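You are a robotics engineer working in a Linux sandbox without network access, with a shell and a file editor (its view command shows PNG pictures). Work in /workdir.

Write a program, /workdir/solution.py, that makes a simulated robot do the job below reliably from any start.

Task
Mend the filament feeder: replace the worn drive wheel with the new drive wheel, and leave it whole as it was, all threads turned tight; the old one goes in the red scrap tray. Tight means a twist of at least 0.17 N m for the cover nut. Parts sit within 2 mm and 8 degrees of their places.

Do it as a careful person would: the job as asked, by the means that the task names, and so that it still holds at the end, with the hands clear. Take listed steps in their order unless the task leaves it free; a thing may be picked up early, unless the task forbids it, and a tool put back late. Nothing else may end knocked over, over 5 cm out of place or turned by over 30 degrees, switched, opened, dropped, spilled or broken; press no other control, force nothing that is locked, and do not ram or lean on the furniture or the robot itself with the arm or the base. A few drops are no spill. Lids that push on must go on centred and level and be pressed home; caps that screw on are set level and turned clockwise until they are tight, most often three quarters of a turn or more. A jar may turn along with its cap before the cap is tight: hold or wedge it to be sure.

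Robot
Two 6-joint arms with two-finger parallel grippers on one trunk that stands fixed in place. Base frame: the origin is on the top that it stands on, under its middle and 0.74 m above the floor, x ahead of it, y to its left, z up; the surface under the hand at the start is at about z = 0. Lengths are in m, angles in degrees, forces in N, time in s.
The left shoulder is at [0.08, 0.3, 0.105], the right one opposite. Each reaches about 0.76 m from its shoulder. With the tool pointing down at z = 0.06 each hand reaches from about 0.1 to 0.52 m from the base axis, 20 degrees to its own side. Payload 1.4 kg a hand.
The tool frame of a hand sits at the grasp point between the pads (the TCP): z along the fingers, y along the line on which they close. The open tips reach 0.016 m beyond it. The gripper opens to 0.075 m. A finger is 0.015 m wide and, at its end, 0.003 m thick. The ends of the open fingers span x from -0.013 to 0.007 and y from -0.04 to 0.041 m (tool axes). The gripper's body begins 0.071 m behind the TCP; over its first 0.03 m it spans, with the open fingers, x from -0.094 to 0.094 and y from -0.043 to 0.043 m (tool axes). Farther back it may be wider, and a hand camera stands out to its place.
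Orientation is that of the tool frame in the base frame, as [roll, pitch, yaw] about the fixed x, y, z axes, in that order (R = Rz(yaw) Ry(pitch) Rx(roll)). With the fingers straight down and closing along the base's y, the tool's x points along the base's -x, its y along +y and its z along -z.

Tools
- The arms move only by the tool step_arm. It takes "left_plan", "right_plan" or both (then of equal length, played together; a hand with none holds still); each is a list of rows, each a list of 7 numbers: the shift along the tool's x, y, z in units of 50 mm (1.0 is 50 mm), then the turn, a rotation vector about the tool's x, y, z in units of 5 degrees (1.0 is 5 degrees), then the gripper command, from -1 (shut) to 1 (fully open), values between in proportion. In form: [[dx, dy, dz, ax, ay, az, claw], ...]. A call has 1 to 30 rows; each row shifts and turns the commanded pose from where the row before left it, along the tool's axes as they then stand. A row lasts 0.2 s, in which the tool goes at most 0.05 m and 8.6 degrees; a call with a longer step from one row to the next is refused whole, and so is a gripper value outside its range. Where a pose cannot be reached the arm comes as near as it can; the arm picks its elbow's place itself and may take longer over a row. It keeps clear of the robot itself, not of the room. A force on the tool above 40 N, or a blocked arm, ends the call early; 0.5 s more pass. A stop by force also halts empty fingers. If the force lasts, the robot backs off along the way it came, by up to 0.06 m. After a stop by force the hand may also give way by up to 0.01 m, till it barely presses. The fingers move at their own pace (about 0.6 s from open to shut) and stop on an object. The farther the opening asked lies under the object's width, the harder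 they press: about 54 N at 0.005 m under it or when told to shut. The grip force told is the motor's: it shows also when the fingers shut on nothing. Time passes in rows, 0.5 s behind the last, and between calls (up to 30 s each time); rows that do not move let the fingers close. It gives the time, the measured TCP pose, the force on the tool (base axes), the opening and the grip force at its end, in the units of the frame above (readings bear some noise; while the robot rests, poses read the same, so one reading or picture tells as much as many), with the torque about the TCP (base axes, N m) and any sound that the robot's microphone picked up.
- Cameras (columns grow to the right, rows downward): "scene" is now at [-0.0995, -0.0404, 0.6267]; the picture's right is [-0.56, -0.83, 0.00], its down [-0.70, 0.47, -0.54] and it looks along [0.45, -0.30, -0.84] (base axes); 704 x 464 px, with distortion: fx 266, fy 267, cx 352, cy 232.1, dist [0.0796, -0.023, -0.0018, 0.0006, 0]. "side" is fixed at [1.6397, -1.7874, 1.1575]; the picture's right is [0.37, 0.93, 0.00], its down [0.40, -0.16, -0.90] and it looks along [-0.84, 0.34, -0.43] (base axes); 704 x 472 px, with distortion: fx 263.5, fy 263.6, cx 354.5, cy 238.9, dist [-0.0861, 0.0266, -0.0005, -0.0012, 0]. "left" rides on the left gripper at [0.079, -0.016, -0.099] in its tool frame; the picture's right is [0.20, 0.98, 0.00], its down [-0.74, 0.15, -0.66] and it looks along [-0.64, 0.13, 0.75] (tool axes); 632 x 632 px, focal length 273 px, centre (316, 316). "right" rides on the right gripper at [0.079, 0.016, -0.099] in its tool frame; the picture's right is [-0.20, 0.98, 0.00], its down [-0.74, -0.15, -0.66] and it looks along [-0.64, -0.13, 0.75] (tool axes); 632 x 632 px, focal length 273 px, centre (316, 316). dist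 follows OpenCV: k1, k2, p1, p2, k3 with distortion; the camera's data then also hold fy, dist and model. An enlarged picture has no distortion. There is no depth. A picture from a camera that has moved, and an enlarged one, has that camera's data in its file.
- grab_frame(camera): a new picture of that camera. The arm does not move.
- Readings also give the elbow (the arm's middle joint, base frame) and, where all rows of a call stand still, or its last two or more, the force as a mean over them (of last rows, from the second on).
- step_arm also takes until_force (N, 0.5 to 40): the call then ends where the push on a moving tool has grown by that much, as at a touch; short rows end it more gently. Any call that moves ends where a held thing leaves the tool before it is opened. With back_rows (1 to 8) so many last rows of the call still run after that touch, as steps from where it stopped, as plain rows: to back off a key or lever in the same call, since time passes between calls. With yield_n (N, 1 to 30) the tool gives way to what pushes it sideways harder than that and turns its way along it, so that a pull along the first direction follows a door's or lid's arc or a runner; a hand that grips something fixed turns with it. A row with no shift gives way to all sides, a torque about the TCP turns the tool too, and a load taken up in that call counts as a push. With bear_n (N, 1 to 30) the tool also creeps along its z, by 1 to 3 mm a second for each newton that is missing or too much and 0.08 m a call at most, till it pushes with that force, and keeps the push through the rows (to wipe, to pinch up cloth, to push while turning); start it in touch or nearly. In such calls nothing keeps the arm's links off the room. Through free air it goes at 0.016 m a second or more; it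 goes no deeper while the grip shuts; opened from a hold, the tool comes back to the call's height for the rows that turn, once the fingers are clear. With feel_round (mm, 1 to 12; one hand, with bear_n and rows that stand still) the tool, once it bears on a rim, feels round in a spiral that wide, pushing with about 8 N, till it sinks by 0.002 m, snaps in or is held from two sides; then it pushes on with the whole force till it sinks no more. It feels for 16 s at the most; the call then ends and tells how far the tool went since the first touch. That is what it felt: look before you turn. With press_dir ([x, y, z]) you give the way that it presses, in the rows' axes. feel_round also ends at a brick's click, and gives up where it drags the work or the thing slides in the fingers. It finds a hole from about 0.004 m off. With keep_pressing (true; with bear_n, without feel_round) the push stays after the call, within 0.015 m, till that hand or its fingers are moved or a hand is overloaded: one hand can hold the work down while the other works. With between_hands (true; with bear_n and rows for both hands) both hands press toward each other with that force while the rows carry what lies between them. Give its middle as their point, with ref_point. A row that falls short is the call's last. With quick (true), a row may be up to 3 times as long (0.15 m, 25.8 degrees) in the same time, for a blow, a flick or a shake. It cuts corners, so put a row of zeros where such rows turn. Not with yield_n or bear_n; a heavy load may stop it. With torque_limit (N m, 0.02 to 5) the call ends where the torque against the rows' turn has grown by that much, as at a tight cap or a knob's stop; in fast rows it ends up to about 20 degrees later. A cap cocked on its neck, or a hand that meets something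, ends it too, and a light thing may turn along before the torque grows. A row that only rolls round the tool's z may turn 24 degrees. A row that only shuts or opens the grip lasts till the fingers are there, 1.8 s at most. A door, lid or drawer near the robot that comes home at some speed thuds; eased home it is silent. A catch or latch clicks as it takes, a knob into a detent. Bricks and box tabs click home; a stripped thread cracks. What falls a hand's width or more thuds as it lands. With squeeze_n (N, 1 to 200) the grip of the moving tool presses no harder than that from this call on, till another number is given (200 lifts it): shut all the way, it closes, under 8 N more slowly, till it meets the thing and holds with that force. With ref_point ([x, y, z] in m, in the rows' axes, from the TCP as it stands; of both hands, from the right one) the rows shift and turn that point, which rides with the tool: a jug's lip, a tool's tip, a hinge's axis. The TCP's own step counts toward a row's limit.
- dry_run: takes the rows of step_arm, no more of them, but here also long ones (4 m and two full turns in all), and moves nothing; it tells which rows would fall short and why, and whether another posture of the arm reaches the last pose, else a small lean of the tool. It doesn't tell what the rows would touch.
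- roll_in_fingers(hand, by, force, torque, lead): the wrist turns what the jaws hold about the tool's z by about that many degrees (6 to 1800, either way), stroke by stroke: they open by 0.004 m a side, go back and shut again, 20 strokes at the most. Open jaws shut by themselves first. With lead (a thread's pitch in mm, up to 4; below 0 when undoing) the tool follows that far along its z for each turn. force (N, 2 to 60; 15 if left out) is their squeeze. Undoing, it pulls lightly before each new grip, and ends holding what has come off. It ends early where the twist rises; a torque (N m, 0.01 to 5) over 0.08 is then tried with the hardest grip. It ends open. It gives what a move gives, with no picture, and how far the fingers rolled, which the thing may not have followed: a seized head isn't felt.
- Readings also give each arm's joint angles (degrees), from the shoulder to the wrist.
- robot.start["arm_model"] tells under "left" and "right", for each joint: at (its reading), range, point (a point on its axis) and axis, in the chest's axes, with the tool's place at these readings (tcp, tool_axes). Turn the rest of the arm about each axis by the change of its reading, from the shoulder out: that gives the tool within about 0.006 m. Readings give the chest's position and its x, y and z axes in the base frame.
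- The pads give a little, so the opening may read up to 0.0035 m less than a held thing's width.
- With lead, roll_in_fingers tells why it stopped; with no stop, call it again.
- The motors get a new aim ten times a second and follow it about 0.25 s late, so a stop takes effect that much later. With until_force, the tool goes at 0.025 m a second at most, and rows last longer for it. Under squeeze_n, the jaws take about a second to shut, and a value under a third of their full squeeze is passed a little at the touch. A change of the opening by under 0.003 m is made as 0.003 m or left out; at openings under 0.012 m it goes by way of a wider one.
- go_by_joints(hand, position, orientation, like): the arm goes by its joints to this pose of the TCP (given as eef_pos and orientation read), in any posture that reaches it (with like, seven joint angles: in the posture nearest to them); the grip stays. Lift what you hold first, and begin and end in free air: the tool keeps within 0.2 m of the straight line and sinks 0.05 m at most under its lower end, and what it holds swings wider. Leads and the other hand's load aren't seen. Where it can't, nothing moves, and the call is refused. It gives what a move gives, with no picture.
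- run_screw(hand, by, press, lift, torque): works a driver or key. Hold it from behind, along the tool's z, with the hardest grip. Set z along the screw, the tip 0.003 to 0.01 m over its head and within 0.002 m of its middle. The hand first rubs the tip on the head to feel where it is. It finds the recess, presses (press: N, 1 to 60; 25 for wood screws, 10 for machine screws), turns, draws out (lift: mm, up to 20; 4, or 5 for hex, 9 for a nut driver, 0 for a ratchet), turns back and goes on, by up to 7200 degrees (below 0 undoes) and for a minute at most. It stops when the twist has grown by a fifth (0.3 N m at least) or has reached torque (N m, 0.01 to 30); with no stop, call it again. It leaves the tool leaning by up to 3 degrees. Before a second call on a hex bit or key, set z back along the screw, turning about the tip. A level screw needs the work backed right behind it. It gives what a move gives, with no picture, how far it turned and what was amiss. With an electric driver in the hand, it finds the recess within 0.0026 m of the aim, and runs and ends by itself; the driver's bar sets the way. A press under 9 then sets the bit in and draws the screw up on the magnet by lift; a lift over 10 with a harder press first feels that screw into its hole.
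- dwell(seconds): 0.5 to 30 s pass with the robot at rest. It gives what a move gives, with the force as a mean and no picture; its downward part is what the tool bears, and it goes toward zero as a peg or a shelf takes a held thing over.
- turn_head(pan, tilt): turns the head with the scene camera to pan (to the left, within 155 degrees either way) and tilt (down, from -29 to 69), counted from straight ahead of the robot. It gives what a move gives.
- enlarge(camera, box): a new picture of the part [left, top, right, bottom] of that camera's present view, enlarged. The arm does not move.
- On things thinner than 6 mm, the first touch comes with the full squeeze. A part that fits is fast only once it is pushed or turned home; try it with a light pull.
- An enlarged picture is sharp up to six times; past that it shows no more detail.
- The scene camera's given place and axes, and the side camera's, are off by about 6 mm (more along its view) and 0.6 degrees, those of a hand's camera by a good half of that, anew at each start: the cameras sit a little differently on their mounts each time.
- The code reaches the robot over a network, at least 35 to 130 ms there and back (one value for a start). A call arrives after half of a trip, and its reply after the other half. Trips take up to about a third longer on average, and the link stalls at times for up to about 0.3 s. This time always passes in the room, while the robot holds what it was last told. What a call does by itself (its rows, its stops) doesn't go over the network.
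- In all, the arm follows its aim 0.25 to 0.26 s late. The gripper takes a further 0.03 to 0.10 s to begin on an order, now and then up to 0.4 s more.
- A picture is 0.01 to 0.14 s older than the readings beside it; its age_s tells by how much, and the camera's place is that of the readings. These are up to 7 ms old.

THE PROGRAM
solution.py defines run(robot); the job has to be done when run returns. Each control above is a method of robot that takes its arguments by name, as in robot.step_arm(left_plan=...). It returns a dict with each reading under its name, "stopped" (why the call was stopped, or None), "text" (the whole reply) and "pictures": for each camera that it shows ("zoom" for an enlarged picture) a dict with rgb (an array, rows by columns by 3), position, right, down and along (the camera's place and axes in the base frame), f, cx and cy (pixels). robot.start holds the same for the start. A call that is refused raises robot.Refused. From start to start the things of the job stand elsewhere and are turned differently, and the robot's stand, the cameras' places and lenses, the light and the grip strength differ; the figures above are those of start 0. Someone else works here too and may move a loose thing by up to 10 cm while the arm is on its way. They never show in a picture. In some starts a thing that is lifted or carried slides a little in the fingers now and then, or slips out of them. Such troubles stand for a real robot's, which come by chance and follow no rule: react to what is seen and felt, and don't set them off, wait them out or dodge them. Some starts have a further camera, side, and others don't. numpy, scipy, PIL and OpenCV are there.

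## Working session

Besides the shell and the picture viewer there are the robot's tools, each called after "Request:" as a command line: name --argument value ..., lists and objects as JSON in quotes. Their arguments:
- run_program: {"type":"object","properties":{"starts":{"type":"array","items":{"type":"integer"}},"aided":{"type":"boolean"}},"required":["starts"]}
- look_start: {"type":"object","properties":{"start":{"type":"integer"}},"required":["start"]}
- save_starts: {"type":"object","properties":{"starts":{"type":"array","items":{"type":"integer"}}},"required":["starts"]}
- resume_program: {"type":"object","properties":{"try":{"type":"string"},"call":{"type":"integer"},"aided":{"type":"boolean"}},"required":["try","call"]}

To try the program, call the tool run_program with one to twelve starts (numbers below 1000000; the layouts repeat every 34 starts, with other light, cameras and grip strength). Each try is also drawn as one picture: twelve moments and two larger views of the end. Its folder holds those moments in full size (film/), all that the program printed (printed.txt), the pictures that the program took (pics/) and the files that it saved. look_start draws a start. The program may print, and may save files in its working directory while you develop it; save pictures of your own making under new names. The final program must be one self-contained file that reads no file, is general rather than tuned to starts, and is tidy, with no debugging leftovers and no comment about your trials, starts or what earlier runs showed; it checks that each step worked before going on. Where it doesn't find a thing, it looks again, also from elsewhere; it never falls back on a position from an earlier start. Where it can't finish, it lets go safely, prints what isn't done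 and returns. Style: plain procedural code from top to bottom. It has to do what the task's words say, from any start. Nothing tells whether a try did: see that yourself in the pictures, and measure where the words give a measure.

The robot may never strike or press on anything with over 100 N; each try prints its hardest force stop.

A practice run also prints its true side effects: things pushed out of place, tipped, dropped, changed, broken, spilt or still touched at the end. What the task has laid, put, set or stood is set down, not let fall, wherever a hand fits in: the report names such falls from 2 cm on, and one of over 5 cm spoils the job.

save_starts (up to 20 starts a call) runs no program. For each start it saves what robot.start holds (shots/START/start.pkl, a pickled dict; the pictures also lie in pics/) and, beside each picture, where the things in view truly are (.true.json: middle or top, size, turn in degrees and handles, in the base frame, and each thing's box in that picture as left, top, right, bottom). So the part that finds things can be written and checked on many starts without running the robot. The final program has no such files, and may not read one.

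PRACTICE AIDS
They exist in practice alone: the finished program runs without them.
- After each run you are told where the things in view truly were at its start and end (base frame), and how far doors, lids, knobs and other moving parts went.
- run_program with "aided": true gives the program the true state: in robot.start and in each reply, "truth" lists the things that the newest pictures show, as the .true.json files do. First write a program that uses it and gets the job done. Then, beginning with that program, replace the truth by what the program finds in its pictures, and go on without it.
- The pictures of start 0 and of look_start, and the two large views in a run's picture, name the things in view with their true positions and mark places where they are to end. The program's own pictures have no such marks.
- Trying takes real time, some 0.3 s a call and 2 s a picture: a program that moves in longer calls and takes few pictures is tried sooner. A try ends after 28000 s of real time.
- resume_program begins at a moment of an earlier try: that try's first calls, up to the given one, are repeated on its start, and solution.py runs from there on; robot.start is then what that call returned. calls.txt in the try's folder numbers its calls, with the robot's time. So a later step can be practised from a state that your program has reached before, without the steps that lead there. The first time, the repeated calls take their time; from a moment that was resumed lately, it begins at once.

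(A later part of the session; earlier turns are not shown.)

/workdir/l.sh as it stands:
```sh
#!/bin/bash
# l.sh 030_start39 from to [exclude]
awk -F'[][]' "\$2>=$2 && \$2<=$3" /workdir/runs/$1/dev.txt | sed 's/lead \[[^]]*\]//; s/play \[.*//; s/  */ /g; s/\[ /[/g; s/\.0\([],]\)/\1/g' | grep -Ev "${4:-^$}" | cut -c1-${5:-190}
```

Request:
run_program --starts '[39,44,56,57,60,61,62,63,64,66,67,161]' --aided true

```text
start 39: the program ran to its end; ended at 1753 s after 941 calls; force stops 0; side effects: none; picture: runs/034_start39/film.png
truly, at the start (base frame, m): new drive wheel middle [0.48, -0.178, 0.009], turned -28.0 degrees; feeder cover middle [0.368, -0.195, 0.074], turned 148.0 degrees; cover nut middle [0.407, -0.219, 0.085], turned 148.0 degrees; cover nut middle [0.329, -0.171, 0.085], turned 148.0 degrees; feed knob middle [0.368, -0.195, 0.089], turned 148.0 degrees; worn drive wheel middle [0.368, -0.195, 0.051], turned 148.0 degrees; red scrap tray top [0.238, -0.079, 0.003], turned -51.0 degrees; leaflet middle [0.313, -0.495, 0.133], turned 157.0 degrees; red scrap tray middle [0.238, -0.079, 0.015], turned -51.0 degrees
truly, at the end (base frame, m): new drive wheel middle [0.368, -0.195, 0.051], turned -29.0 degrees; ball bearing middle [0.368, -0.195, 0.065], turned 156.0 degrees; feeder cover middle [0.368, -0.195, 0.074], turned 148.0 degrees; cover nut middle [0.407, -0.219, 0.085], turned -120.0 degrees; cover nut middle [0.329, -0.171, 0.085], turned 156.0 degrees; feed knob middle [0.368, -0.195, 0.089], turned -32.0 degrees; worn drive wheel middle [0.239, -0.079, 0.013], turned -131.0 degrees; red scrap tray top [0.239, -0.078, 0.003], turned -51.0 degrees; leaflet middle [0.313, -0.495, 0.133], turned 157.0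 degrees; red scrap tray middle [0.239, -0.078, 0.015], turned -51.0 degrees
The feeder is mended and the worn wheel is in the scrap tray.

start 44: the program ran to its end; ended at 1654 s after 784 calls; force stops 0; side effects: feeder worn was dropped, not set down; picture: runs/034_start44/film.png
truly, at the start (base frame, m): new drive wheel middle [0.108, 0.088, 0.009], turned -159.0 degrees; feeder cover middle [0.298, 0.211, 0.074], turned -128.0 degrees; cover nut middle [0.326, 0.247, 0.085], turned -128.0 degrees; cover nut middle [0.27, 0.174, 0.085], turned -128.0 degrees; feed knob middle [0.298, 0.211, 0.089], turned -128.0 degrees; red scrap tray top [0.232, -0.018, 0.003], turned -124.0 degrees; notepad middle [0.288, -0.375, 0.004], turned -40.0 degrees; red scrap tray middle [0.232, -0.018, 0.015], turned -124.0 degrees; leaflet middle [0.546, 0.03, 0.133], turned -141.0 degrees
truly, at the end (base frame, m): new drive wheel middle [0.298, 0.211, 0.051], turned -63.0 degrees; feeder cover middle [0.297, 0.211, 0.074], turned -128.0 degrees; cover nut middle [0.326, 0.247, 0.085], turned -14.0 degrees; cover nut middle [0.27, 0.174, 0.085], turned 42.0 degrees; feed knob middle [0.298, 0.211, 0.089], turned -82.0 degrees; worn drive wheel middle [0.248, -0.011, 0.013], turned 155.0 degrees; red scrap tray top [0.23, -0.018, 0.003], turned -124.0 degrees; notepad middle [0.288, -0.375, 0.004], turned -40.0 degrees; red scrap tray middle [0.23, -0.018, 0.015], turned -124.0 degrees; leaflet middle [0.546, 0.03, 0.133], turned -141.0 degrees
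The feeder is mended and the worn wheel is in the scrap tray.

start 56: the program ran to its end; ended at 1951 s after 855 calls; force stops 0; side effects: none; picture: runs/034_start56/film.png
truly, at the start (base frame, m): new drive wheel middle [0.19, -0.087, 0.009], turned -57.0 degrees; feeder cover middle [0.278, -0.105, 0.074], turned -10.0 degrees; cover nut middle [0.233, -0.096, 0.085], turned -10.0 degrees; cover nut middle [0.324, -0.113, 0.085], turned -10.0 degrees; feed knob middle [0.278, -0.105, 0.089], turned -10.0 degrees; red scrap tray top [0.461, -0.135, 0.003], turned 24.0 degrees; leaflet middle [0.403, 0.147, 0.133], turned -4.0 degrees; red scrap tray middle [0.461, -0.135, 0.015], turned 24.0 degrees
truly, at the end (base frame, m): feeder cover middle [0.279, -0.105, 0.074], turned -10.0 degrees; cover nut middle [0.248, -0.144, 0.014], turned 66.0 degrees; cover nut middle [0.324, -0.113, 0.085], turned 61.0 degrees; feed knob middle [0.16, -0.023, 0.008], turned -10.0 degrees; worn drive wheel middle [0.457, -0.088, 0.019], turned 9.0 degrees; red scrap tray top [0.458, -0.13, 0.003], turned 26.0 degrees; leaflet middle [0.403, 0.147, 0.133], turned -4.0 degrees; red scrap tray middle [0.458, -0.13, 0.015], turned 26.0 degrees
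Stopped, as the cover nut is not where it was. Not done: refit the cover nut, refit the feed knob, scrap the worn wheel

start 57: the program ran to its end; ended at 1678 s after 809 calls; force stops 0; side effects: none; picture: runs/034_start57/film.png
truly, at the start (base frame, m): new drive wheel middle [0.166, 0.189, 0.009], turned 130.0 degrees; feeder cover middle [0.279, 0.253, 0.074], turned -124.0 degrees; cover nut middle [0.304, 0.292, 0.085], turned -124.0 degrees; cover nut middle [0.253, 0.215, 0.085], turned -124.0 degrees; feed knob middle [0.279, 0.253, 0.089], turned -124.0 degrees; red scrap tray top [0.178, 0.018, 0.003], turned -122.0 degrees; notepad middle [0.309, -0.332, 0.004], turned -36.0 degrees; leaflet middle [0.51, 0.137, 0.133], turned -122.0 degrees; red scrap tray middle [0.178, 0.018, 0.015], turned -122.0 degrees
truly, at the end (base frame, m): feeder cover middle [0.279, 0.254, 0.074], turned -124.0 degrees; cover nut middle [0.304, 0.292, 0.085], turned -1.0 degrees; cover nut middle [0.253, 0.215, 0.085], turned 3.0 degrees; feed knob middle [0.279, 0.253, 0.089], turned -36.0 degrees; worn drive wheel middle [0.176, 0.015, 0.013], turned 116.0 degrees; red scrap tray top [0.178, 0.018, 0.003], turned -122.0 degrees; notepad middle [0.309, -0.332, 0.004], turned -36.0 degrees; red scrap tray middle [0.178, 0.018, 0.015], turned -122.0 degrees; leaflet middle [0.51, 0.137, 0.133], turned -122.0 degrees
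The feeder is mended and the worn wheel is in the scrap tray.

start 60: the program ran to its end; ended at 937 s after 399 calls; force stops 0; side effects: none; picture: runs/034_start60/film.png
truly, at the start (base frame, m): new drive wheel middle [0.125, 0.104, 0.009], turned -104.0 degrees; feeder cover middle [0.25, 0.135, 0.074], turned -128.0 degrees; cover nut middle [0.278, 0.171, 0.085], turned -128.0 degrees; cover nut middle [0.222, 0.099, 0.085], turned -128.0 degrees; feed knob middle [0.25, 0.135, 0.089], turned -128.0 degrees; red scrap tray top [0.205, -0.07, 0.003], turned -119.0 degrees; notepad middle [0.237, -0.451, 0.004], turned -40.0 degrees; red scrap tray middle [0.205, -0.07, 0.015], turned -119.0 degrees; leaflet middle [0.562, 0.039, 0.133], turned -118.0 degrees
truly, at the end (base frame, m): new drive wheel middle [0.097, -0.033, 0.009], turned -175.0 degrees; ball bearing middle [0.349, 0.205, 0.005], turned -128.0 degrees; feeder cover middle [0.258, 0.322, 0.004], turned -128.0 degrees; cover nut middle [0.31, 0.264, 0.006], turned -34.0 degrees; cover nut middle [0.322, 0.049, 0.006], turned -38.0 degrees; feed knob middle [0.11, 0.036, 0.008], turned -129.0 degrees; worn drive wheel middle [0.206, -0.067, 0.013], turned 140.0 degrees; red scrap tray top [0.205, -0.07, 0.003], turned -119.0 degrees; notepad middle [0.237, -0.451, 0.004], turned -40.0 degrees; red scrap tray middle [0.205, -0.07, 0.015], turned -119.0 degrees; leaflet middle [0.562, 0.039, 0.133], turned -118.0 degrees
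Stopped, as the new wheel lies the other way round. Not done: refit the new wheel, refit the bearing, refit the cover, refit the cover nut, refit the cover nut, refit the feed knob, scrap the worn wheel

start 61: the program ran to its end; ended at 998 s after 421 calls; force stops 0; side effects: feeder wheel on the floor; picture: runs/034_start61/film.png
truly, at the start (base frame, m): new drive wheel middle [0.217, -0.163, 0.009], turned 8.0 degrees; feeder cover middle [0.284, -0.137, 0.074], turned -77.0 degrees; cover nut middle [0.273, -0.092, 0.085], turned -77.0 degrees; cover nut middle [0.294, -0.181, 0.085], turned -77.0 degrees; feed knob middle [0.284, -0.137, 0.089], turned -77.0 degrees; worn drive wheel middle [0.284, -0.137, 0.051], turned -77.0 degrees; red scrap tray top [0.33, -0.285, 0.003], turned -171.0 degrees; red scrap tray middle [0.33, -0.285, 0.015], turned -171.0 degrees; masking tape middle [0.529, 0.456, 0.013], turned -77.0 degrees; leaflet middle [0.589, -0.032, 0.133], turned -78.0 degrees; notepad middle [0.733, -0.513, 0.004], turned 11.0 degrees
truly, at the end (base frame, m): ball bearing middle [0.112, -0.032, 0.005], turned -77.0 degrees; feeder cover middle [0.144, 0.051, 0.004], turned 13.0 degrees; cover nut middle [0.179, -0.017, 0.006], turned -17.0 degrees; cover nut middle [0.158, -0.084, 0.006], turned 14.0 degrees; feed knob middle [0.254, -0.011, 0.008], turned -77.0 degrees; worn drive wheel middle [0.333, -0.286, 0.013], turned -168.0 degrees; red scrap tray top [0.33, -0.285, 0.003], turned -171.0 degrees; masking tape middle [0.529, 0.456, 0.013], turned -77.0 degrees; red scrap tray middle [0.33, -0.285, 0.015], turned -171.0 degrees; leaflet middle [0.589, -0.032, 0.133], turned -78.0 degrees
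Stopped, as the new wheel is not to be found. Not done: refit the new wheel, refit the bearing, refit the cover, refit the cover nut, refit the cover nut, refit the feed knob, scrap the worn wheel

start 62: the program ran to its end; ended at 1587 s after 752 calls; force stops 0; side effects: none; picture: runs/034_start62/film.png
truly, at the start (base frame, m): new drive wheel middle [0.378, -0.205, 0.009], turned 30.0 degrees; feeder cover middle [0.318, -0.247, 0.074], turned -51.0 degrees; cover nut middle [0.289, -0.211, 0.085], turned -51.0 degrees; cover nut middle [0.348, -0.282, 0.085], turned -51.0 degrees; feed knob middle [0.318, -0.247, 0.089], turned -51.0 degrees; red scrap tray top [0.237, -0.417, 0.003], turned 169.0 degrees; masking tape middle [0.278, 0.393, 0.013], turned -51.0 degrees; leaflet middle [0.527, -0.146, 0.133], turned -47.0 degrees; red scrap tray middle [0.237, -0.417, 0.015], turned 169.0 degrees
truly, at the end (base frame, m): new drive wheel middle [0.319, -0.247, 0.051], turned -168.0 degrees; feeder cover middle [0.318, -0.246, 0.074], turned -51.0 degrees; cover nut middle [0.289, -0.211, 0.085], turned 173.0 degrees; cover nut middle [0.348, -0.282, 0.085], turned 64.0 degrees; feed knob middle [0.318, -0.247, 0.089], turned -50.0 degrees; worn drive wheel middle [0.234, -0.417, 0.013], turned -12.0 degrees; red scrap tray top [0.237, -0.417, 0.003], turned 169.0 degrees; masking tape middle [0.278, 0.393, 0.013], turned -51.0 degrees; red scrap tray middle [0.237, -0.417, 0.015], turned 169.0 degrees; leaflet middle [0.527, -0.146, 0.133], turned -47.0 degrees
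The feeder is mended and the worn wheel is in the scrap tray.

start 63: the program ran to its end; ended at 1081 s after 534 calls; force stops 0; side effects: feeder worn was dropped, not set down; picture: runs/034_start63/film.png
truly, at the start (base frame, m): new drive wheel middle [0.255, -0.307, 0.009], turned -83.0 degrees; feeder cover middle [0.299, -0.204, 0.074], turned -57.0 degrees; cover nut middle [0.274, -0.166, 0.085], turned -57.0 degrees; cover nut middle [0.324, -0.243, 0.085], turned -57.0 degrees; feed knob middle [0.299, -0.204, 0.089], turned -57.0 degrees; red scrap tray top [0.46, -0.369, 0.003], turned -66.0 degrees; red scrap tray middle [0.46, -0.369, 0.015], turned -66.0 degrees; masking tape middle [0.329, 0.436, 0.013], turned -57.0 degrees; leaflet middle [0.61, -0.083, 0.133], turned -50.0 degrees
truly, at the end (base frame, m): feeder cover middle [0.299, -0.204, 0.074], turned -57.0 degrees; cover nut middle [0.274, -0.113, 0.006], turned 180.0 degrees; cover nut middle [0.384, -0.212, 0.006], turned 168.0 degrees; feed knob middle [0.225, -0.095, 0.008], turned -56.0 degrees; worn drive wheel middle [0.458, -0.387, 0.019], turned 20.0 degrees; red scrap tray top [0.462, -0.369, 0.003], turned -66.0 degrees; red scrap tray middle [0.462, -0.369, 0.015], turned -66.0 degrees; masking tape middle [0.329, 0.436, 0.013], turned -57.0 degrees; leaflet middle [0.61, -0.083, 0.133], turned -50.0 degrees
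Stopped, as the cover nut is not where it was. Not done: refit the cover nut, refit the cover nut, refit the feed knob, scrap the worn wheel

start 64: the program ran to its end; ended at 1533 s after 724 calls; force stops 0; side effects: feeder worn was dropped, not set down; picture: runs/034_start64/film.png
truly, at the start (base frame, m): new drive wheel middle [0.392, -0.355, 0.009], turned 160.0 degrees; feeder cover middle [0.337, -0.197, 0.074], turned -42.0 degrees; cover nut middle [0.303, -0.166, 0.085], turned -42.0 degrees; cover nut middle [0.371, -0.228, 0.085], turned -42.0 degrees; feed knob middle [0.337, -0.197, 0.089], turned -42.0 degrees; worn drive wheel middle [0.337, -0.197, 0.051], turned -42.0 degrees; red scrap tray top [0.497, -0.221, 0.003], turned 49.0 degrees; red scrap tray middle [0.497, -0.221, 0.015], turned 49.0 degrees; masking tape middle [0.202, 0.43, 0.013], turned -42.0 degrees; leaflet middle [0.565, 0.007, 0.133], turned -36.0 degrees
truly, at the end (base frame, m): new drive wheel middle [0.337, -0.197, 0.051], turned 145.0 degrees; feeder cover middle [0.337, -0.197, 0.074], turned -42.0 degrees; cover nut middle [0.303, -0.166, 0.085], turned 58.0 degrees; cover nut middle [0.371, -0.228, 0.085], turned 13.0 degrees; feed knob middle [0.337, -0.197, 0.089], turned -42.0 degrees; worn drive wheel middle [0.493, -0.223, 0.013], turned 44.0 degrees; red scrap tray top [0.495, -0.221, 0.003], turned 49.0 degrees; masking tape middle [0.202, 0.43, 0.013], turned -42.0 degrees; red scrap tray middle [0.495, -0.221, 0.015], turned 49.0 degrees; leaflet middle [0.565, 0.007, 0.133], turned -36.0 degrees
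The feeder is mended and the worn wheel is in the scrap tray.

start 66: the program ran to its end; ended at 1813 s after 840 calls; force stops 0; side effects: none; picture: runs/034_start66/film.png
truly, at the start (base frame, m): new drive wheel middle [0.333, -0.349, 0.009], turned -103.0 degrees; feeder cover middle [0.368, -0.203, 0.074], turned -38.0 degrees; cover nut middle [0.332, -0.175, 0.085], turned -38.0 degrees; cover nut middle [0.405, -0.232, 0.085], turned -38.0 degrees; feed knob middle [0.368, -0.203, 0.089], turned -38.0 degrees; worn drive wheel middle [0.368, -0.203, 0.051], turned -38.0 degrees; red scrap tray top [0.511, -0.418, 0.003], turned 177.0 degrees; masking tape middle [0.191, 0.413, 0.013], turned -38.0 degrees; red scrap tray middle [0.511, -0.418, 0.015], turned 177.0 degrees; leaflet middle [0.551, -0.08, 0.133], turned -27.0 degrees
truly, at the end (base frame, m): new drive wheel middle [0.368, -0.203, 0.051], turned -157.0 degrees; feeder cover middle [0.368, -0.203, 0.074], turned -38.0 degrees; cover nut middle [0.332, -0.175, 0.085], turned 57.0 degrees; cover nut middle [0.405, -0.232, 0.085], turned 27.0 degrees; feed knob middle [0.353, -0.259, 0.016], turned -2.0 degrees; worn drive wheel middle [0.512, -0.417, 0.013], turned -99.0 degrees; red scrap tray top [0.511, -0.418, 0.003], turned 177.0 degrees; masking tape middle [0.191, 0.413, 0.013], turned -38.0 degrees; red scrap tray middle [0.511, -0.418, 0.015], turned 177.0 degrees; leaflet middle [0.564, -0.056, 0.133], turned -33.0 degrees
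Stopped, as the feed knob is not where it was. Not done: refit the feed knob, scrap the worn wheel

start 67: the program ran to its end; ended at 1129 s after 501 calls; force stops 0; side effects: none; picture: runs/034_start67/film.png
truly, at the start (base frame, m): new drive wheel middle [0.186, 0.136, 0.009], turned -26.0 degrees; feeder cover middle [0.284, 0.186, 0.074], turned -130.0 degrees; cover nut middle [0.314, 0.221, 0.085], turned -130.0 degrees; cover nut middle [0.254, 0.151, 0.085], turned -130.0 degrees; feed knob middle [0.284, 0.186, 0.089], turned -130.0 degrees; red scrap tray top [0.22, -0.014, 0.003], turned -139.0 degrees; notepad middle [0.248, -0.399, 0.004], turned -42.0 degrees; leaflet middle [0.51, 0.017, 0.133], turned -136.0 degrees; red scrap tray middle [0.22, -0.014, 0.015], turned -139.0 degrees
truly, at the end (base frame, m): new drive wheel middle [0.34, 0.012, 0.015], turned -112.0 degrees; ball bearing middle [0.369, 0.263, 0.005], turned -129.0 degrees; feeder cover middle [0.256, 0.321, 0.004], turned -130.0 degrees; cover nut middle [0.405, 0.164, 0.006], turned -49.0 degrees; cover nut middle [0.418, 0.078, 0.012], turned 135.0 degrees; feed knob middle [0.35, 0.098, 0.008], turned -130.0 degrees; worn drive wheel middle [0.221, -0.015, 0.013], turned 120.0 degrees; red scrap tray top [0.22, -0.014, 0.003], turned -139.0 degrees; notepad middle [0.248, -0.399, 0.004], turned -42.0 degrees; leaflet middle [0.513, 0.015, 0.133], turned -135.0 degrees; red scrap tray middle [0.22, -0.014, 0.015], turned -139.0 degrees
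Stopped, as the new wheel lies the other way round. Not done: refit the new wheel, refit the bearing, refit the cover, refit the cover nut, refit the cover nut, refit the feed knob, scrap the worn wheel

start 161: the program ran to its end; ended at 875 s after 382 calls; force stops 0; side effects: none; picture: runs/034_start161/film.png
truly, at the start (base frame, m): feeder cover middle [0.168, 0.206, 0.074], turned -100.0 degrees; notepad middle [0.432, -0.317, 0.004], turned -12.0 degrees; leaflet middle [0.492, 0.27, 0.133], turned -109.0 degrees; red scrap tray middle [0.208, 0.034, 0.015], turned -76.0 degrees; pen pot middle [0.402, -0.637, 0.049], turned -100.0 degrees
truly, at the end (base frame, m): feeder cover middle [0.168, 0.206, 0.074], turned -100.0 degrees; notepad middle [0.432, -0.317, 0.004], turned -12.0 degrees; pen pot middle [0.402, -0.637, 0.049], turned -100.0 degrees; red scrap tray middle [0.208, 0.034, 0.015], turned -76.0 degrees
Stopped, as the hand could not get where it was sent. Not done: remove the cover nut, remove the cover nut, remove the cover, remove the bearing, remove the worn wheel, refit the new wheel, refit the bearing, refit the cover, refit the cover nut, refit the cover nut, refit the feed knob, scrap the worn wheel
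While drawing back: the hand could not get where it was sent.
While drawing back: the hand could not get where it was sent.
While drawing back: the hand could not get where it was sent.
```

```bash
cd /workdir; cat > s.sh <<'E'
#!/bin/bash
for d in /workdir/runs/$(printf %03d $1)_*; do echo "== $(basename $d): $(head -n 1 $d/printed.txt | cut -c1-70)"; grep -E "TROUBLE|STOPPED|crack|FOUND|REFUSED|END${2:+|$2}" $d/dev.txt | grep -v INJECTED | sed 's/lead \[[^]]*\]//; s/  */ /g; s/\[ /[/g; s/the commanded pose is now the measured one//; s/(the readings are from after the stop)//; s/\([0-9]\)\.[0-9]*/\1/g; s/ yaw -*[0-9]*//g; s/TROUBLE the/T/; s/BELIEF //; s/ \]/]/g' | cut -c1-${3:-150} | awk '{k=$2 $3 $4 $5 $6 $7; c[k]++; if (c[k]<=3) print}'; done
E
./s.sh 34
```

```text
== 034_start161: Stopped, as the hand could not get where it was sent. Not done: remove
[37] FOUND new wheel [-160 58 11] tilt 0 TRUE [-157 55 9] tilt 0
[54] T feed knob left the fingers [-0 -0 112] tilt 0 TRUE [0 0 90] tilt 0
[183] T cover nut left the fingers [-22 -107 31] tilt 0 TRUE [9 -46 20] tilt 90
[260] T hand could not get where it was sent [-22 -107 31] tilt 0 TRUE [9 -46 20] tilt 90
[363] T hand could not get where it was sent [-22 -107 31] TRUE unseen
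[368] T hand could not get where it was sent [-22 -107 31] TRUE unseen
[376] REFUSED go_by_joints it found no way there; nothing moved
[379] REFUSED go_by_joints it found no way there; nothing moved
[382] REFUSED go_by_joints it found no way there; nothing moved
[382] END 874 12
== 034_start39: The feeder is mended and the worn wheel is in the scrap tray.
[31] FOUND new wheel [-87 -71 8] tilt 1 TRUE [-85 -73 9] tilt 0
[50] T feed knob left the fingers [-52 49 111] tilt 0 TRUE [-19 16 87] tilt 0
[58] FOUND feed knob [-18 14 86] tilt 0 TRUE [-19 16 87] tilt 0
[270] T cover nut left the fingers [62 -107 59] tilt 0 TRUE [30 -160 6] tilt 180
[291] FOUND cover nut [29 -160 6] tilt 2 TRUE [30 -160 6] tilt 180
[330] T bearing left the fingers [98 -119 14] tilt 0 TRUE [98 -105 5] tilt 0
[338] FOUND bearing [98 -106 5] tilt 0 TRUE [98 -105 5] tilt 0
[447] T new wheel left the fingers [2 1 96] tilt 0 TRUE [-23 -8 51] tilt 0
[462] FOUND new wheel [-22 -9 52] tilt 0 TRUE [-23 -8 51] tilt 0
[468] T new wheel is not where it was [-22 -9 52] tilt 0 TRUE [-23 -8 51] tilt 0
[476] FOUND new wheel [-23 -9 51] tilt 0 TRUE [-23 -8 51] tilt 0
[559] T hand could not get where it was sent [-0 0 94] tilt 0
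[604] T cover left the fingers [86 105 108] tilt 6 TRUE [87 116 4] tilt 0
[612] FOUND cover [88 115 3] tilt 0 TRUE [87 116 4] tilt 0
[941] END 1752 0
== 034_start44: The feeder is mended and the worn wheel is in the scrap tray.
[32] FOUND new wheel [-213 74 9] tilt 0 TRUE [-213 74 9] tilt 0
[50] T feed knob left the fingers [-46 -118 96] tilt 0 TRUE [-37 -127 8] tilt 0
[58] FOUND feed knob [-37 -129 9] tilt 0 TRUE [-37 -127 8] tilt 0
[230] T hand could not get where it was sent [60 -118 10] tilt 1
[296] T worn wheel left the fingers [-223 -104 112] tilt 12 TRUE [-205 -97 13] tilt 0
[304] FOUND worn wheel [-205 -97 17] tilt 1 TRUE [-205 -97 13] tilt 0
[333] T new wheel left the fingers [-0 0 78] tilt 0 TRUE [0 -0 51] tilt 0
[371] T hand could not get where it was sent [-1 0 65] tilt 1
[506] T hand could not get where it was sent [-45 -1 84] tilt 0
[784] END 1653 0
== 034_start56: Stopped, as the cover nut is not where it was. Not done: refit the cov
[33] FOUND new wheel [90 -0 5] tilt 1 TRUE [89 -2 9] tilt 0
[247] T cover nut left the fingers [22 57 107] tilt 1 TRUE [22 43 14] tilt 0
[255] FOUND cover nut [22 45 13] tilt 0 TRUE [22 43 14] tilt 0
[272] T cover left the fingers [-12 155 111] tilt 0 TRUE [-12 148 4] tilt 0
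[280] FOUND cover [-12 150 3] tilt 0 TRUE [-12 148 4] tilt 0
[319] T worn wheel left the fingers [-190 12 116] tilt 12 TRUE [-173 -47 19] tilt 90
[405] FOUND worn wheel [-169 -46 17] tilt 89 TRUE [-173 -47 19] tilt 90
[410] T worn wheel is not where it was [-169 -46 17] tilt 89 TRUE [-173 -47 19] tilt 90
[451] FOUND worn wheel [-169 -45 18] tilt 91 TRUE [-173 -47 19] tilt 90
[455] T worn wheel is not in the tray [-169 -45 18] tilt 91 TRUE [-173 -47 19] tilt 90
[503] FOUND worn wheel [-170 -45 18] tilt 91 TRUE [-173 -47 19] tilt 90
[553] T fingers missed the new wheel [0 -0 61] tilt 0 TRUE [-0 -0 51] tilt 0
[662] T cover nut left the fingers [-52 104 110] tilt 0 TRUE [-91 88 6] tilt 0
[670] FOUND cover nut [-90 90 -0] tilt 0 TRUE [-91 88 6] tilt 0
[792] T cover nut is not where it was [22 45 13] tilt 0 TRUE [22 43 14] tilt 0
[801] FOUND cover nut [22 44 12] tilt 0 TRUE [22 43 14] tilt 0
[807] T cover nut is not where it was [22 44 12] tilt 0 TRUE [22 43 14] tilt 0
[816] FOUND cover nut [22 44 12] tilt 0 TRUE [22 43 14] tilt 0
[822] T cover nut is not where it was [22 44 12] tilt 0 TRUE [22 43 14] tilt 0
[831] FOUND cover nut [22 45 13] tilt 0 TRUE [22 43 14] tilt 0
[846] FOUND cover nut [22 44 12] tilt 0 TRUE [22 43 14] tilt 0
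[855] END 1951 3
== 034_start57: The feeder is mended and the worn wheel is in the scrap tray.
[33] FOUND new wheel [-119 58 9] tilt 0 TRUE [-116 57 9] tilt 0
[50] T feed knob left the fingers [-117 -58 77] tilt 0 TRUE [-115 -61 8] tilt 0
[58] FOUND feed knob [-115 -62 8] tilt 0 TRUE [-115 -61 8] tilt 0
[245] T hand could not get where it was sent [121 -86 6] tilt 1
[407] T cover left the fingers [0 -1 99] tilt 0 TRUE [0 0 75] tilt 1
[449] T hand could not get where it was sent [-46 0 85] tilt 1
[575] T cover nut left the fingers [99 -92 79] tilt 0 TRUE [94 -82 6] tilt 0
[583] FOUND cover nut [94 -82 4] tilt 3 TRUE [94 -82 6] tilt 0
[703] T feed knob is not where it was [-115 -62 8] tilt 0 TRUE [-123 -124 8] tilt 0
[711] FOUND feed knob [-126 -124 9] tilt 1 TRUE [-123 -124 8] tilt 0
[736] FOUND feed knob [-118 -86 8] tilt 0 TRUE [-117 -86 8] tilt 0
[770] T hand could not get where it was sent [-0 -0 86] tilt 1
[809] END 1678 0
== 034_start60: Stopped, as the new wheel lies the other way round. Not done: refit th
[33] FOUND new wheel [-101 76 10] tilt 0 TRUE [-101 79 9] tilt 0
[223] T cover nut left the fingers [128 41 108] tilt 0 TRUE [138 32 6] tilt 0
[231] FOUND cover nut [140 34 5] tilt 0 TRUE [138 32 6] tilt 0
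[305] T new wheel is not where it was [-101 79 10] tilt 0 TRUE [-163 151 9] tilt 0
[313] FOUND new wheel [-167 151 13] tilt 0 TRUE [-163 151 9] tilt 0
[332] T new wheel left the fingers [-57 45 111] tilt 1 TRUE [-198 178 9] tilt 180
[353] T hand could not get where it was sent [-57 45 111] tilt 1 TRUE [-198 178 9] tilt 180
[363] FOUND new wheel [-202 180 14] tilt 178 TRUE [-198 178 9] tilt 180
[367] T new wheel lies the other way round [-203 181 15] tilt 1 TRUE [-198 178 9] tilt 180
[394] T new wheel lies the other way round [-230 18 13] tilt 179 TRUE [-226 17 9] tilt 180
[399] END 936 7
== 034_start61: Stopped, as the new wheel is not to be found. Not done: refit the new 
[31] FOUND new wheel [-11 70 7] tilt 0 TRUE [-10 71 9] tilt 0
[310] T new wheel left the fingers [0 -1 111] tilt 0 TRUE [-398 1605 -725] tilt 90
[421] END 998 7
== 034_start62: The feeder is mended and the worn wheel is in the scrap tray.
[32] FOUND new wheel [-7 -72 9] tilt 0 TRUE [-5 -73 9] tilt 0
[230] T cover nut left the fingers [114 -27 107] TRUE unseen
[238] FOUND cover nut [105 -63 4] TRUE unseen
[253] T cover left the fingers [202 14 72] TRUE unseen
[261] FOUND cover [204 8 5] TRUE unseen
[282] T bearing left the fingers [-0 -4 110] TRUE unseen
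[294] FOUND bearing [-76 -89 4] TRUE unseen
[316] T new wheel is not where it was [-6 -70 9] TRUE unseen
[324] FOUND new wheel [-6 -70 8] TRUE unseen
[358] T new wheel left the fingers [252 -94 112] TRUE unseen
[366] FOUND new wheel [248 -90 10] TRUE unseen
[425] T hand could not get where it was sent [-76 -91 10] tilt 0
[752] END 1586 0
== 034_start63: Stopped, as the cover nut is not where it was. Not done: refit the cov
[32] FOUND new wheel [-64 95 7] tilt 0 TRUE [-62 93 9] tilt 0
[129] T cover nut left the fingers [-62 1 107] tilt 0 TRUE [45 0 85] tilt 0
[142] FOUND cover nut [-92 93 3] tilt 0 TRUE [-92 93 6] tilt 180
[229] T cover nut left the fingers [95 -38 111] tilt 0 TRUE [89 -28 6] tilt 0
[237] FOUND cover nut [91 -29 6] tilt 0 TRUE [89 -28 6] tilt 0
[252] T hand could not get where it was sent [58 -107 13] tilt 0
[294] T worn wheel left the fingers [-230 -40 99] tilt 7 TRUE [-240 -33 19] tilt 90
[301] FOUND worn wheel [-238 -32 20] tilt 92 TRUE [-240 -33 19] tilt 90
[360] T hand could not get where it was sent [0 -0 49] tilt 0
[436] T cover left the fingers [-0 0 99] tilt 0 TRUE [0 0 74] tilt 0
[465] T cover nut left the fingers [-50 0 110] tilt 2 TRUE [-53 -66 6] tilt 180
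[489] FOUND cover nut [-51 -67 6] tilt 0 TRUE [-53 -66 6] tilt 180
[493] T cover nut is not where it was [-51 -67 6] tilt 0 TRUE [-53 -66 6] tilt 180
[501] FOUND cover nut [-54 -67 4] tilt 0 TRUE [-53 -66 6] tilt 180
[506] T cover nut is not where it was [-54 -67 4] tilt 0 TRUE [-53 -66 6] tilt 180
[514] FOUND cover nut [-51 -68 4] tilt 0 TRUE [-53 -66 6] tilt 180
[519] T cover nut is not where it was [-51 -68 4] tilt 0 TRUE [-53 -66 6] tilt 180
[527] FOUND cover nut [-53 -68 3] tilt 1 TRUE [-53 -66 6] tilt 180
[534] END 1080 4
== 034_start64: The feeder is mended and the worn wheel is in the scrap tray.
[34] FOUND new wheel [-147 80 8] tilt 0 TRUE [-146 80 9] tilt 0
[249] T cover left the fingers [204 -47 23] tilt 0 TRUE [205 -44 4] tilt 0
[257] FOUND cover [205 -44 5] tilt 0 TRUE [205 -44 4] tilt 0
[296] T worn wheel left the fingers [-136 -88 97] tilt 0 TRUE [-133 -85 13] tilt 0
[303] FOUND worn wheel [-133 -84 12] tilt 0 TRUE [-133 -85 13] tilt 0
[341] T fingers missed the new wheel [-0 0 61] tilt 0 TRUE [-0 0 51] tilt 0
[399] T cover left the fingers [206 -43 76] tilt 0 TRUE [206 -45 4] tilt 0
[407] FOUND cover [205 -45 5] tilt 0 TRUE [206 -45 4] tilt 0
[447] T hand could not get where it was sent [132 -34 11] tilt 0
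[697] T hand could not get where it was sent [-1 -1 92] tilt 1
[724] END 1532 0
== 034_start66: Stopped, as the feed knob is not where it was. Not done: refit the fee
[33] FOUND new wheel [-61 136 5] tilt 1 TRUE [-62 136 9] tilt 0
[56] T feed knob left the fingers [12 130 27] tilt 0 TRUE [17 133 8] tilt 0
[64] FOUND feed knob [17 134 8] tilt 0 TRUE [17 133 8] tilt 0
[155] T hand could not get where it was sent [130 24 2] tilt 0
[273] T cover left the fingers [68 -31 108] tilt 0 TRUE [25 -73 11] tilt 17
[281] FOUND cover [26 -73 10] tilt 17 TRUE [25 -73 11] tilt 17
[319] T worn wheel left the fingers [-19 3 103] tilt 3 TRUE [-0 0 51] tilt 0
[368] T new wheel left the fingers [0 -0 105] tilt 0 TRUE [-0 0 61] tilt 1
[408] T bearing left the fingers [95 106 47] tilt 0 TRUE [94 105 5] tilt 0
[416] FOUND bearing [94 107 4] tilt 0 TRUE [94 105 5] tilt 0
[739] T feed knob is not where it was [17 135 8] tilt 0 TRUE [-26 79 8] tilt 0
[747] FOUND feed knob [-26 78 8] tilt 1 TRUE [-26 79 8] tilt 0
[775] FOUND feed knob [-41 152 9] tilt 0 TRUE [-41 152 8] tilt 0
[793] T feed knob left the fingers [-18 43 111] tilt 0 TRUE [-22 53 16] tilt 0
[801] FOUND feed knob [-23 54 16] tilt 0 TRUE [-22 53 16] tilt 0
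[807] T feed knob is not where it was [-23 54 16] tilt 0 TRUE [-22 53 16] tilt 0
[816] FOUND feed knob [-24 54 16] tilt 0 TRUE [-22 53 16] tilt 0
[822] T feed knob is not where it was [-24 54 16] tilt 0 TRUE [-22 53 16] tilt 0
[831] FOUND feed knob [-23 54 16] tilt 0 TRUE [-22 53 16] tilt 0
[840] END 1812 2
== 034_start67: Stopped, as the new wheel lies the other way round. Not done: refit th
[32] FOUND new wheel [-101 41 8] tilt 0 TRUE [-101 42 9] tilt 0
[50] T feed knob left the fingers [0 -1 109] tilt 0 TRUE [0 0 90] tilt 0
[156] T cover nut left the fingers [-46 -2 107] tilt 2 TRUE [46 -0 85] tilt 0
[230] T hand could not get where it was sent [-46 -2 107] tilt 2 TRUE [46 -0 85] tilt 0
[295] FOUND cover nut [3 -171 14] tilt 90 TRUE [3 -172 12] tilt 90
[426] T bearing left the fingers [121 12 109] tilt 0 TRUE [113 -15 5] tilt 0
[434] FOUND bearing [114 -15 3] tilt 0 TRUE [113 -15 5] tilt 0
[474] T new wheel left the fingers [-1 -2 110] tilt 1 TRUE [-97 -154 15] tilt 90
[486] FOUND new wheel [-97 -154 17] tilt 92 TRUE [-97 -154 15] tilt 90
[489] T new wheel lies the other way round [-97 -157 18] tilt 90 TRUE [-97 -154 15] tilt 90
[492] T new wheel lies the other way round [-96 -157 17] tilt 90 TRUE [-97 -154 15] tilt 90
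[495] T new wheel lies the other way round [-97 -157 18] tilt 90 TRUE [-97 -154 15] tilt 90
[501] END 1129 7
```

```bash
cd /workdir && grep -h "out of reach" runs/034_*/dev.txt | sed 's/.*approached as far as the arm can: row [0-9]* //' | cut -c1-110 | sort | uniq -c | sort -rn | head -20; for a in 44:230 44:371 44:506 57:245 64:447 66:155 39:559; do r=${a%:*}; n=${a#*:}; ./l.sh 034_start$r $((n-4)) $n "CHECK|see " 130; done; python3 lg.py 34.44 224 230 | cut -c1-220
```

```text
      2 (row 3: the arm would meet the robot's body; short by 0.012 m and 1.0 degrees)"]
      2 (row 1: joint 4 at its end (1 is at the shoulder); short by 0.003 m and 1.0 degrees)']
      1 (row 9: the arm would meet the robot's body; short by 0.044 m and 7.0 degrees)"]
      1 (row 7: the arm would meet the robot's body; short by 0.005 m and 2.0 degrees)", 'the left forearm leant on so
      1 (row 5: the arm would meet the robot's body; short by 0.004 m and 2.0 degrees)"]
      1 (row 5: the arm would meet the robot's body; short by 0.0 m and 4.0 degrees)"]
      1 (row 3: the arm would meet the robot's body; short by 0.01 m and 1.0 degrees)"]
      1 (row 3: the arm would meet the robot's body; short by 0.009 m and 1.0 degrees)"]
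      1 (row 23: the arm would meet the robot's body; short by 0.006 m and 3.0 degrees)"]
      1 (row 23: the arm would meet the robot's body; short by 0.005 m and 0.0 degrees)"]
      1 (row 1: joint 4 at its end (1 is at the shoulder); short by 0.011 m and 0.0 degrees)']
      1 (row 1: joint 4 at its end (1 is at the shoulder); short by 0.003 m and 2.0 degrees)']
      1 (row 19: the arm would meet the robot's body; short by 0.006 m and 0.0 degrees)"]
[230] STOPPED step_arm INJECTED drop
[230] TROUBLE the hand could not get where it was sent BELIEF [60.78 -118.85 10.95] tilt 1
[367] pushed 74.14 tip [-1.52 -0. 80.66] lean [-0.08 -0.87] yaw -179.7 w 26.4 F [-0.8 3. 15.1] M [0.05 0.09 0. ] j6 68 BELIEF [-1.
[371] STOPPED step_arm INJECTED drop
[371] TROUBLE the hand could not get where it was sent BELIEF [-1.65 0.31 65.07] tilt 1
[502] sunk 83.29 tip [-45.33 0.03 90.55] lean [2.08 0.98] yaw -170.3 w 22.7 F [0.7 0.9 5.1] M [0.14 0.16 0.05] j6 88 BELIEF [-44.9
[506] STOPPED step_arm INJECTED drop
[506] TROUBLE the hand could not get where it was sent BELIEF [-45.93 -1.2 84.87] tilt 0
[245] STOPPED step_arm INJECTED drop
[245] TROUBLE the hand could not get where it was sent BELIEF [121.18 -86.13 6.89] tilt 1
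[443] closed cover nut tip [132.91 -33.98 6.79] lean [0.06 0.06] yaw 90.4 w 22.6 F [-0.4 -1. 2.3] M [0.02 -0.03 0.03] j6 -0
[447] STOPPED step_arm INJECTED drop
[447] TROUBLE the hand could not get where it was sent BELIEF [132.92 -34.51 11.42] tilt 0
[155] STOPPED step_arm INJECTED drop
[155] TROUBLE the hand could not get where it was sent BELIEF [130.14 24.08 2.83] tilt 0
[555] aimed bearing tip [-0.2 0.23 101.03] lean [-0.28 0.5 ] yaw -0.0 w 26.7 F [0.2 -0.5 0.3] M [-0.02 -0.02 0.06] j6 44 BELIEF [-
[559] STOPPED step_arm INJECTED drop
[559] TROUBLE the hand could not get where it was sent BELIEF [-0.33 0.57 94.72] tilt 0
224 step_arm {} rows 30 d [  4.22 -50.44  -4.95] r [  0.28   1.94 107.82] g 0 | t 565.9 p [376.  217.9 126.5] q [13.1 17.  84.  74.1 90.  11.3] w 22.7 F [-2.4, 0.3, -0.6] M [0.0, -0.04, 0.03] 
225 step_arm {} rows 30 d [-36.67  16.99  -4.76] r [  0.72  -1.22 114.4 ] g 0 | t 572.5 p [421.6 188.9 127.9] q [ 23.4  19.   81.7  75.5  89.3 -92.8] w 22.7 F [2.6, -1.9, 0.2] M [0.0, 0.0, 0.0] 
226 step_arm {} rows 13 d [  1.63   1.56 106.64] r [ 1.62 -0.56 14.76] g 0 | t 575.6 p [429.6 183.5  37.1] q [  23.3   20.5  100.8   54.3   89.1 -109.1] w 22.7 F [0.7, 0.2, 0.9] M [0.02, 0.02, 0.03] 
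230 step_arm {} rows 2 d [0.7  5.37 2.95] r [-0.35 -0.66  0.54] g 32 | t 579.9 p [427.9 182.6  27.4] q [  23.3   22.   100.8   54.2   88.6 -109.6] w 22.7 F [-0.1, 0.4, -0.3] M [0.02, -0.02, -0.04] INJECTED drop
```

```bash
cd /workdir && ./l.sh 034_start161 183 382 "CHECK|see cover nut 0\.[0-6]|see cover nut 0 0" 175 | head -50; python3 lg.py 34.161 355 382 | grep -v enlarge | cut -c1-200 | head -12
```

```text
[183] TROUBLE the cover nut left the fingers BELIEF [-22.22 -107.2 31.58] yaw -130.0 tilt 0.9 TRUE [9.15 -46.11 20. ] yaw -12 tilt 90
[186] likely cover nut [(0.62, [12, -48, 14], 90), (0.53, [54, 2, 74], 90), (0.52, [57, 2, 68], 0), (0.5, [12, -44, 8], 0), (0.49, [-69, -184, 14], 90), (0.49, [-1, -28, 74], 
[188] see cover nut 0.88 286 [-1.75 -9.96 17.07 0.8 0.03 -3.84]
[188] see cover nut 0.89 292 [-1.87 -10.49 17.72 -0.71 0.52 -3.84]
[192] likely cover nut [(0.61, [143, -80, 8], 0), (0.58, [1, -36, 68], 0), (0.55, [146, -84, 14], 90), (0.54, [-30, 25, 56], 90), (0.53, [-34, 36, 68], 0), (0.53, [-53, 22, 56
[197] likely cover nut [(0.64, [27, 0, 68], 0), (0.63, [-143, 58, 14], 90), (0.59, [32, -2, 74], 90), (0.59, [-145, 55, 8], 0), (0.57, [23, -37, 56], 90), (0.56, [-17, 11, 86]
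[201] likely cover nut [(0.65, [37, 17, 68], 0), (0.6, [35, 22, 74], 90), (0.55, [2, -39, 8], 0), (0.53, [5, -41, 14], 90), (0.52, [37, 30, 56], 90), (0.51, [101, 94, 14], 90)
[202] see cover nut 0.91 190 [15.95 5.39 15.46 -0.11 0.61 0.49]
[206] likely cover nut []
[208] likely cover nut [(0.62, [28, -5, 68], 0), (0.58, [36, -3, 74], 90), (0.52, [70, -45, 14], 90), (0.51, [74, 50, 14], 90), (0.51, [62, -102, 14], 90), (0.49, [34, 135, 14
[214] likely cover nut [(0.58, [10, -47, 14], 90), (0.56, [-249, 210, 14], 90), (0.55, [-355, 191, 14], 90), (0.55, [-255, 217, 8], 0), (0.52, [-307, 266, 14], 90), (0.51, [-1
[220] likely cover nut [(0.67, [58, -21, 68], 0), (0.56, [-23, 26, 56], 90), (0.56, [-22, 20, 50], 0), (0.54, [54, -17, 74], 90), (0.53, [-148, 65, 14], 90), (0.53, [-150, 51,
[221] see cover nut 0.88 151 [-18.88 -6.75 13.89 0.49 -1.12 0.25]
[228] likely cover nut [(0.67, [12, -46, 14], 90), (0.52, [-150, 44, 14], 90), (0.5, [40, -96, 14], 90), (0.49, [-67, -187, 14], 90), (0.48, [-52, 10, 56], 90), (0.48, [17, -3
[232] likely cover nut [(0.71, [6, -44, 14], 90), (0.61, [33, 10, 68], 0), (0.56, [2, -31, 74], 90), (0.55, [39, 5, 74], 90), (0.53, [5, -43, 8], 0), (0.52, [-29, -29, 50], 0)
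[233] see cover nut 0.92 230 [11.06 11.29 15.76 -0.19 0.37 -3.27]
[239] likely cover nut [(0.6, [28, -3, 68], 0), (0.59, [32, -3, 74], 90), (0.5, [52, -91, 14], 90), (0.5, [67, -45, 14], 90), (0.49, [33, 132, 14], 90), (0.48, [71, 51, 14], 9
[240] likely cover nut []
[241] likely cover nut []
[242] likely cover nut []
[243] likely cover nut []
[245] likely cover nut [(0.48, [64, -100, 14], 90), (0.44, [73, -42, 14], 90), (0.43, [59, -86, 14], 90), (0.42, [339, -248, 14], 90), (0.41, [67, -87, 8], 0), (0.4, [145, -22
[253] likely cover nut [(0.6, [-6, 33, 92], 90), (0.54, [-10, -33, 56], 90), (0.52, [7, -30, 74], 90), (0.49, [109, 15, 8], 0), (0.47, [-70, -182, 14], 90), (0.47, [14, 29, 92
[256] likely cover nut [(0.61, [166, -11, 8], 0), (0.6, [135, 198, 14], 90), (0.59, [62, -1, 74], 90), (0.57, [44, -91, 14], 90), (0.54, [-45, 26, 56], 90), (0.51, [163, 219, 
[257] TEXT step_arm ["left hand out of reach, approached as far as the arm can: row 23 (row 23: the arm would meet the robot's body; short by 0.006 m and 3.0 degrees)"]
[260] TROUBLE the hand could not get where it was sent BELIEF [-22.22 -107.2 31.58] yaw -130.0 tilt 0.9 TRUE [9.15 -46.11 20. ] yaw -12 tilt 90
[264] likely cover nut [(0.62, [12, -47, 14], 90), (0.52, [54, 2, 74], 90), (0.52, [58, 2, 68], 0), (0.52, [13, -45, 8], 0), (0.51, [-2, -29, 74], 90), (0.5, [-68, -183, 14], 
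[266] see cover nut 0.85 286 [0.35 -11. 17.49 0.86 0.15 7.87]
[266] see cover nut 0.76 249 [-1.09 -10.45 16.27 1.01 0.01 -0.03]
[270] likely cover nut [(0.67, [148, -83, 8], 0), (0.57, [1, -34, 68], 0), (0.56, [146, -82, 14], 90), (0.55, [-36, 35, 68], 0), (0.53, [-26, 25, 56], 90), (0.53, [-52, 25, 56
[275] likely cover nut [(0.65, [24, -2, 68], 0), (0.62, [-141, 54, 14], 90), (0.61, [33, -1, 74], 90), (0.6, [-144, 56, 8], 0), (0.58, [20, -36, 56], 90), (0.56, [-4, 30, 74],
[278] likely cover nut [(0.61, [36, 20, 68], 0), (0.55, [6, -40, 8], 0), (0.55, [35, 23, 74], 90), (0.54, [53, -9, 92], 90), (0.54, [9, -46, 14], 90), (0.53, [33, 11, 50], 0)]
[279] see cover nut 0.92 190 [19.64 5.51 15.57 -0.17 0.61 -3.08]
[285] likely cover nut []
[287] likely cover nut [(0.65, [27, -5, 68], 0), (0.6, [35, -3, 74], 90), (0.55, [70, -45, 14], 90), (0.51, [72, 50, 14], 90), (0.5, [62, -93, 14], 90), (0.49, [58, -17, 56], 
[294] likely cover nut [(0.59, [10, -47, 14], 90), (0.57, [-252, 215, 8], 0), (0.57, [-250, 208, 14], 90), (0.53, [-304, 265, 14], 90), (0.53, [-157, 41, 8], 0), (0.52, [-354,
[300] likely cover nut [(0.69, [60, -22, 68], 0), (0.57, [-24, 25, 56], 90), (0.56, [-23, 19, 50], 0), (0.54, [101, -103, 14], 90), (0.53, [-153, 47, 8], 0), (0.52, [-365, 66,
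[301] see cover nut 0.89 152 [-19.9 -8.2 13.88 0.46 -1.11 0.32]
[308] likely cover nut [(0.71, [13, -46, 14], 90), (0.54, [-68, -186, 14], 90), (0.51, [-150, 42, 14], 90), (0.49, [-52, 11, 56], 90), (0.47, [3, -43, 14], 90), (0.47, [13, -4
[313] likely cover nut [(0.66, [183, -16, 8], 0), (0.6, [-9, -36, 56], 90), (0.57, [-37, 28, 92], 90), (0.56, [-53, 35, 92], 90), (0.56, [137, 19, 14], 90), (0.56, [62, 1, 74]
[316] likely cover nut [(0.69, [8, -45, 14], 90), (0.63, [34, 9, 68], 0), (0.55, [2, -30, 74], 90), (0.52, [-153, 37, 14], 90), (0.52, [39, 6, 74], 90), (0.51, [-8, -34, 68], 
[317] see cover nut 0.91 225 [8.22 11.25 15.68 -0.19 0.48 4.27]
[320] likely cover nut []
[321] likely cover nut []
[322] likely cover nut []
[323] likely cover nut []
[325] likely cover nut [(0.53, [63, -101, 14], 90), (0.52, [78, -36, 8], 0), (0.52, [54, -88, 14], 90), (0.51, [76, -42, 14], 90), (0.48, [70, -85, 8], 0), (0.47, [338, -251, 
[332] likely cover nut [(0.59, [-6, 32, 92], 90), (0.58, [-10, -33, 56], 90), (0.55, [8, -28, 74], 90), (0.51, [37, -95, 14], 90), (0.5, [107, 17, 8], 0), (0.49, [125, 1, 14],
[337] likely cover nut [(0.47, [-19, 89, 14], 90), (0.45, [13, -28, 56], 90), (0.44, [195, 335, 14], 90), (0.44, [24, -5, 68], 0), (0.44, [161, 169, 14], 90), (0.43, [47, 94, 
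[343] TEXT step_arm ["left hand out of reach, approached as far as the arm can: row 23 (row 23: the arm would meet the robot's body; short by 0.005 m and 0.0 degrees)"]
355 step_arm {} rows 8 d [-36.14 -11.35  -0.97] r [0.08 0.05 0.  ] g 75 | t 835.5 p [-304.   174.1  130.3] q [155.   31.9  62.5  86.   89.1  57.6] w 74.9 F [1.3, 0.5, -1.4] M [0.04, 0.02, 0.05] 
358 step_arm {} rows 30 d [85.24 77.96 -3.  ] r [ -0.15  -2.02 -42.57] g 75 | t 850.9 p [-281.7  295.2  129.6] q [172.3  11.7  90.7  79.2  89.3 117.5] w 74.9 F [-1.6, -0.4, 1.4] M [-0.01, 0.01, 0.02] 
359 step_arm {} rows 30 d [ 1.1  -0.46 -2.96] r [ -0.75  -1.34 126.76] g 75 | t 857.5 p [-299.   247.7  133.1] q [172.3  32.3  61.3  87.   89.4  -7.5] w 74.9 F [-1.6, 0.1, 0.6] M [0.01, 0.02, 0.02] 
360 step_arm {} rows 30 d [ 579.56 1097.31   -5.48] r [   0.67   -2.04 -180.19] g 75 | t 859.8 p [-168.5   17.9  126.2] q [131.2  32.5  62.7  86.5  89.5 -20.6] w 74.9 F [-2.1, -1.3, 0.5] M [0.0, -0.02
361 go_by_joints {'hand': 'left', 'position': [-0.1685, 0.0179, 0.1262], 'orientation': [-178.9, -1.5, 28.1], 'like': [131.2, 32.5, 0.0, 62.7, 86.5, 89.5, -20.6]}  | t 860.6 p [-168.3   18.   125.6] q
364 step_arm {} rows 1 d [0. 0. 0.] r [0. 0. 0.] g 75 | t 861.5 p [-168.3   18.   125.6] q [131.2  32.6  62.7  86.5  89.5 -20.6] w 74.9 F [-0.4, 0.0, -0.2] M [0.01, 0.03, -0.03] 
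365 step_arm {} rows 30 d [366.92 107.37  -2.89] r [-0.2  -1.77  0.17] g 75 | t 863.1 p [-167.2   17.   125.5] q [131.   32.6  62.7  86.6  89.5 -20.6] w 74.9 F [-0.2, -0.9, 1.0] M [0.0, 0.0, 0.02] 
366 go_by_joints {'hand': 'left', 'position': [-0.1672, 0.017, 0.1255], 'orientation': [-178.8, -1.6, 28.4], 'like': [131.0, 32.6, 0.0, 62.7, 86.6, 89.5, -20.6]}  | t 863.8 p [-167.5   17.2  125.4] q 
369 step_arm {} rows 1 d [0. 0. 0.] r [0. 0. 0.] g 75 | t 864.7 p [-167.5   17.2  125.4] q [131.   32.6  62.7  86.5  89.5 -20.6] w 74.9 F [-0.5, 0.6, 0.7] M [-0.02, -0.03, 0.01] 
370 step_arm {} rows 30 d [386.01  98.36  -2.84] r [ 0.04 -1.82  0.17] g 75 | t 866.4 p [-167.3   17.   125.4] q [131.   32.6  62.7  86.5  89.5 -20.6] w 74.9 F [0.4, 0.2, 0.3] M [-0.03, 0.0, -0.02] 
371 go_by_joints {'hand': 'left', 'position': [-0.1673, 0.017, 0.1254], 'orientation': [-178.8, -1.6, 28.4], 'like': [131.0, 32.6, 0.0, 62.7, 86.5, 89.5, -20.6]}  | t 867.1 p [-167.6   17.3  125.4] q 
374 step_arm {} rows 1 d [0. 0. 0.] r [0. 0. 0.] g 75 | t 868.0 p [-167.6   17.3  125.4] q [131.   32.6  62.7  86.5  89.5 -20.6] w 74.9 F [-0.4, -0.3, -0.1] M [-0.04, -0.02, -0.02] 
```

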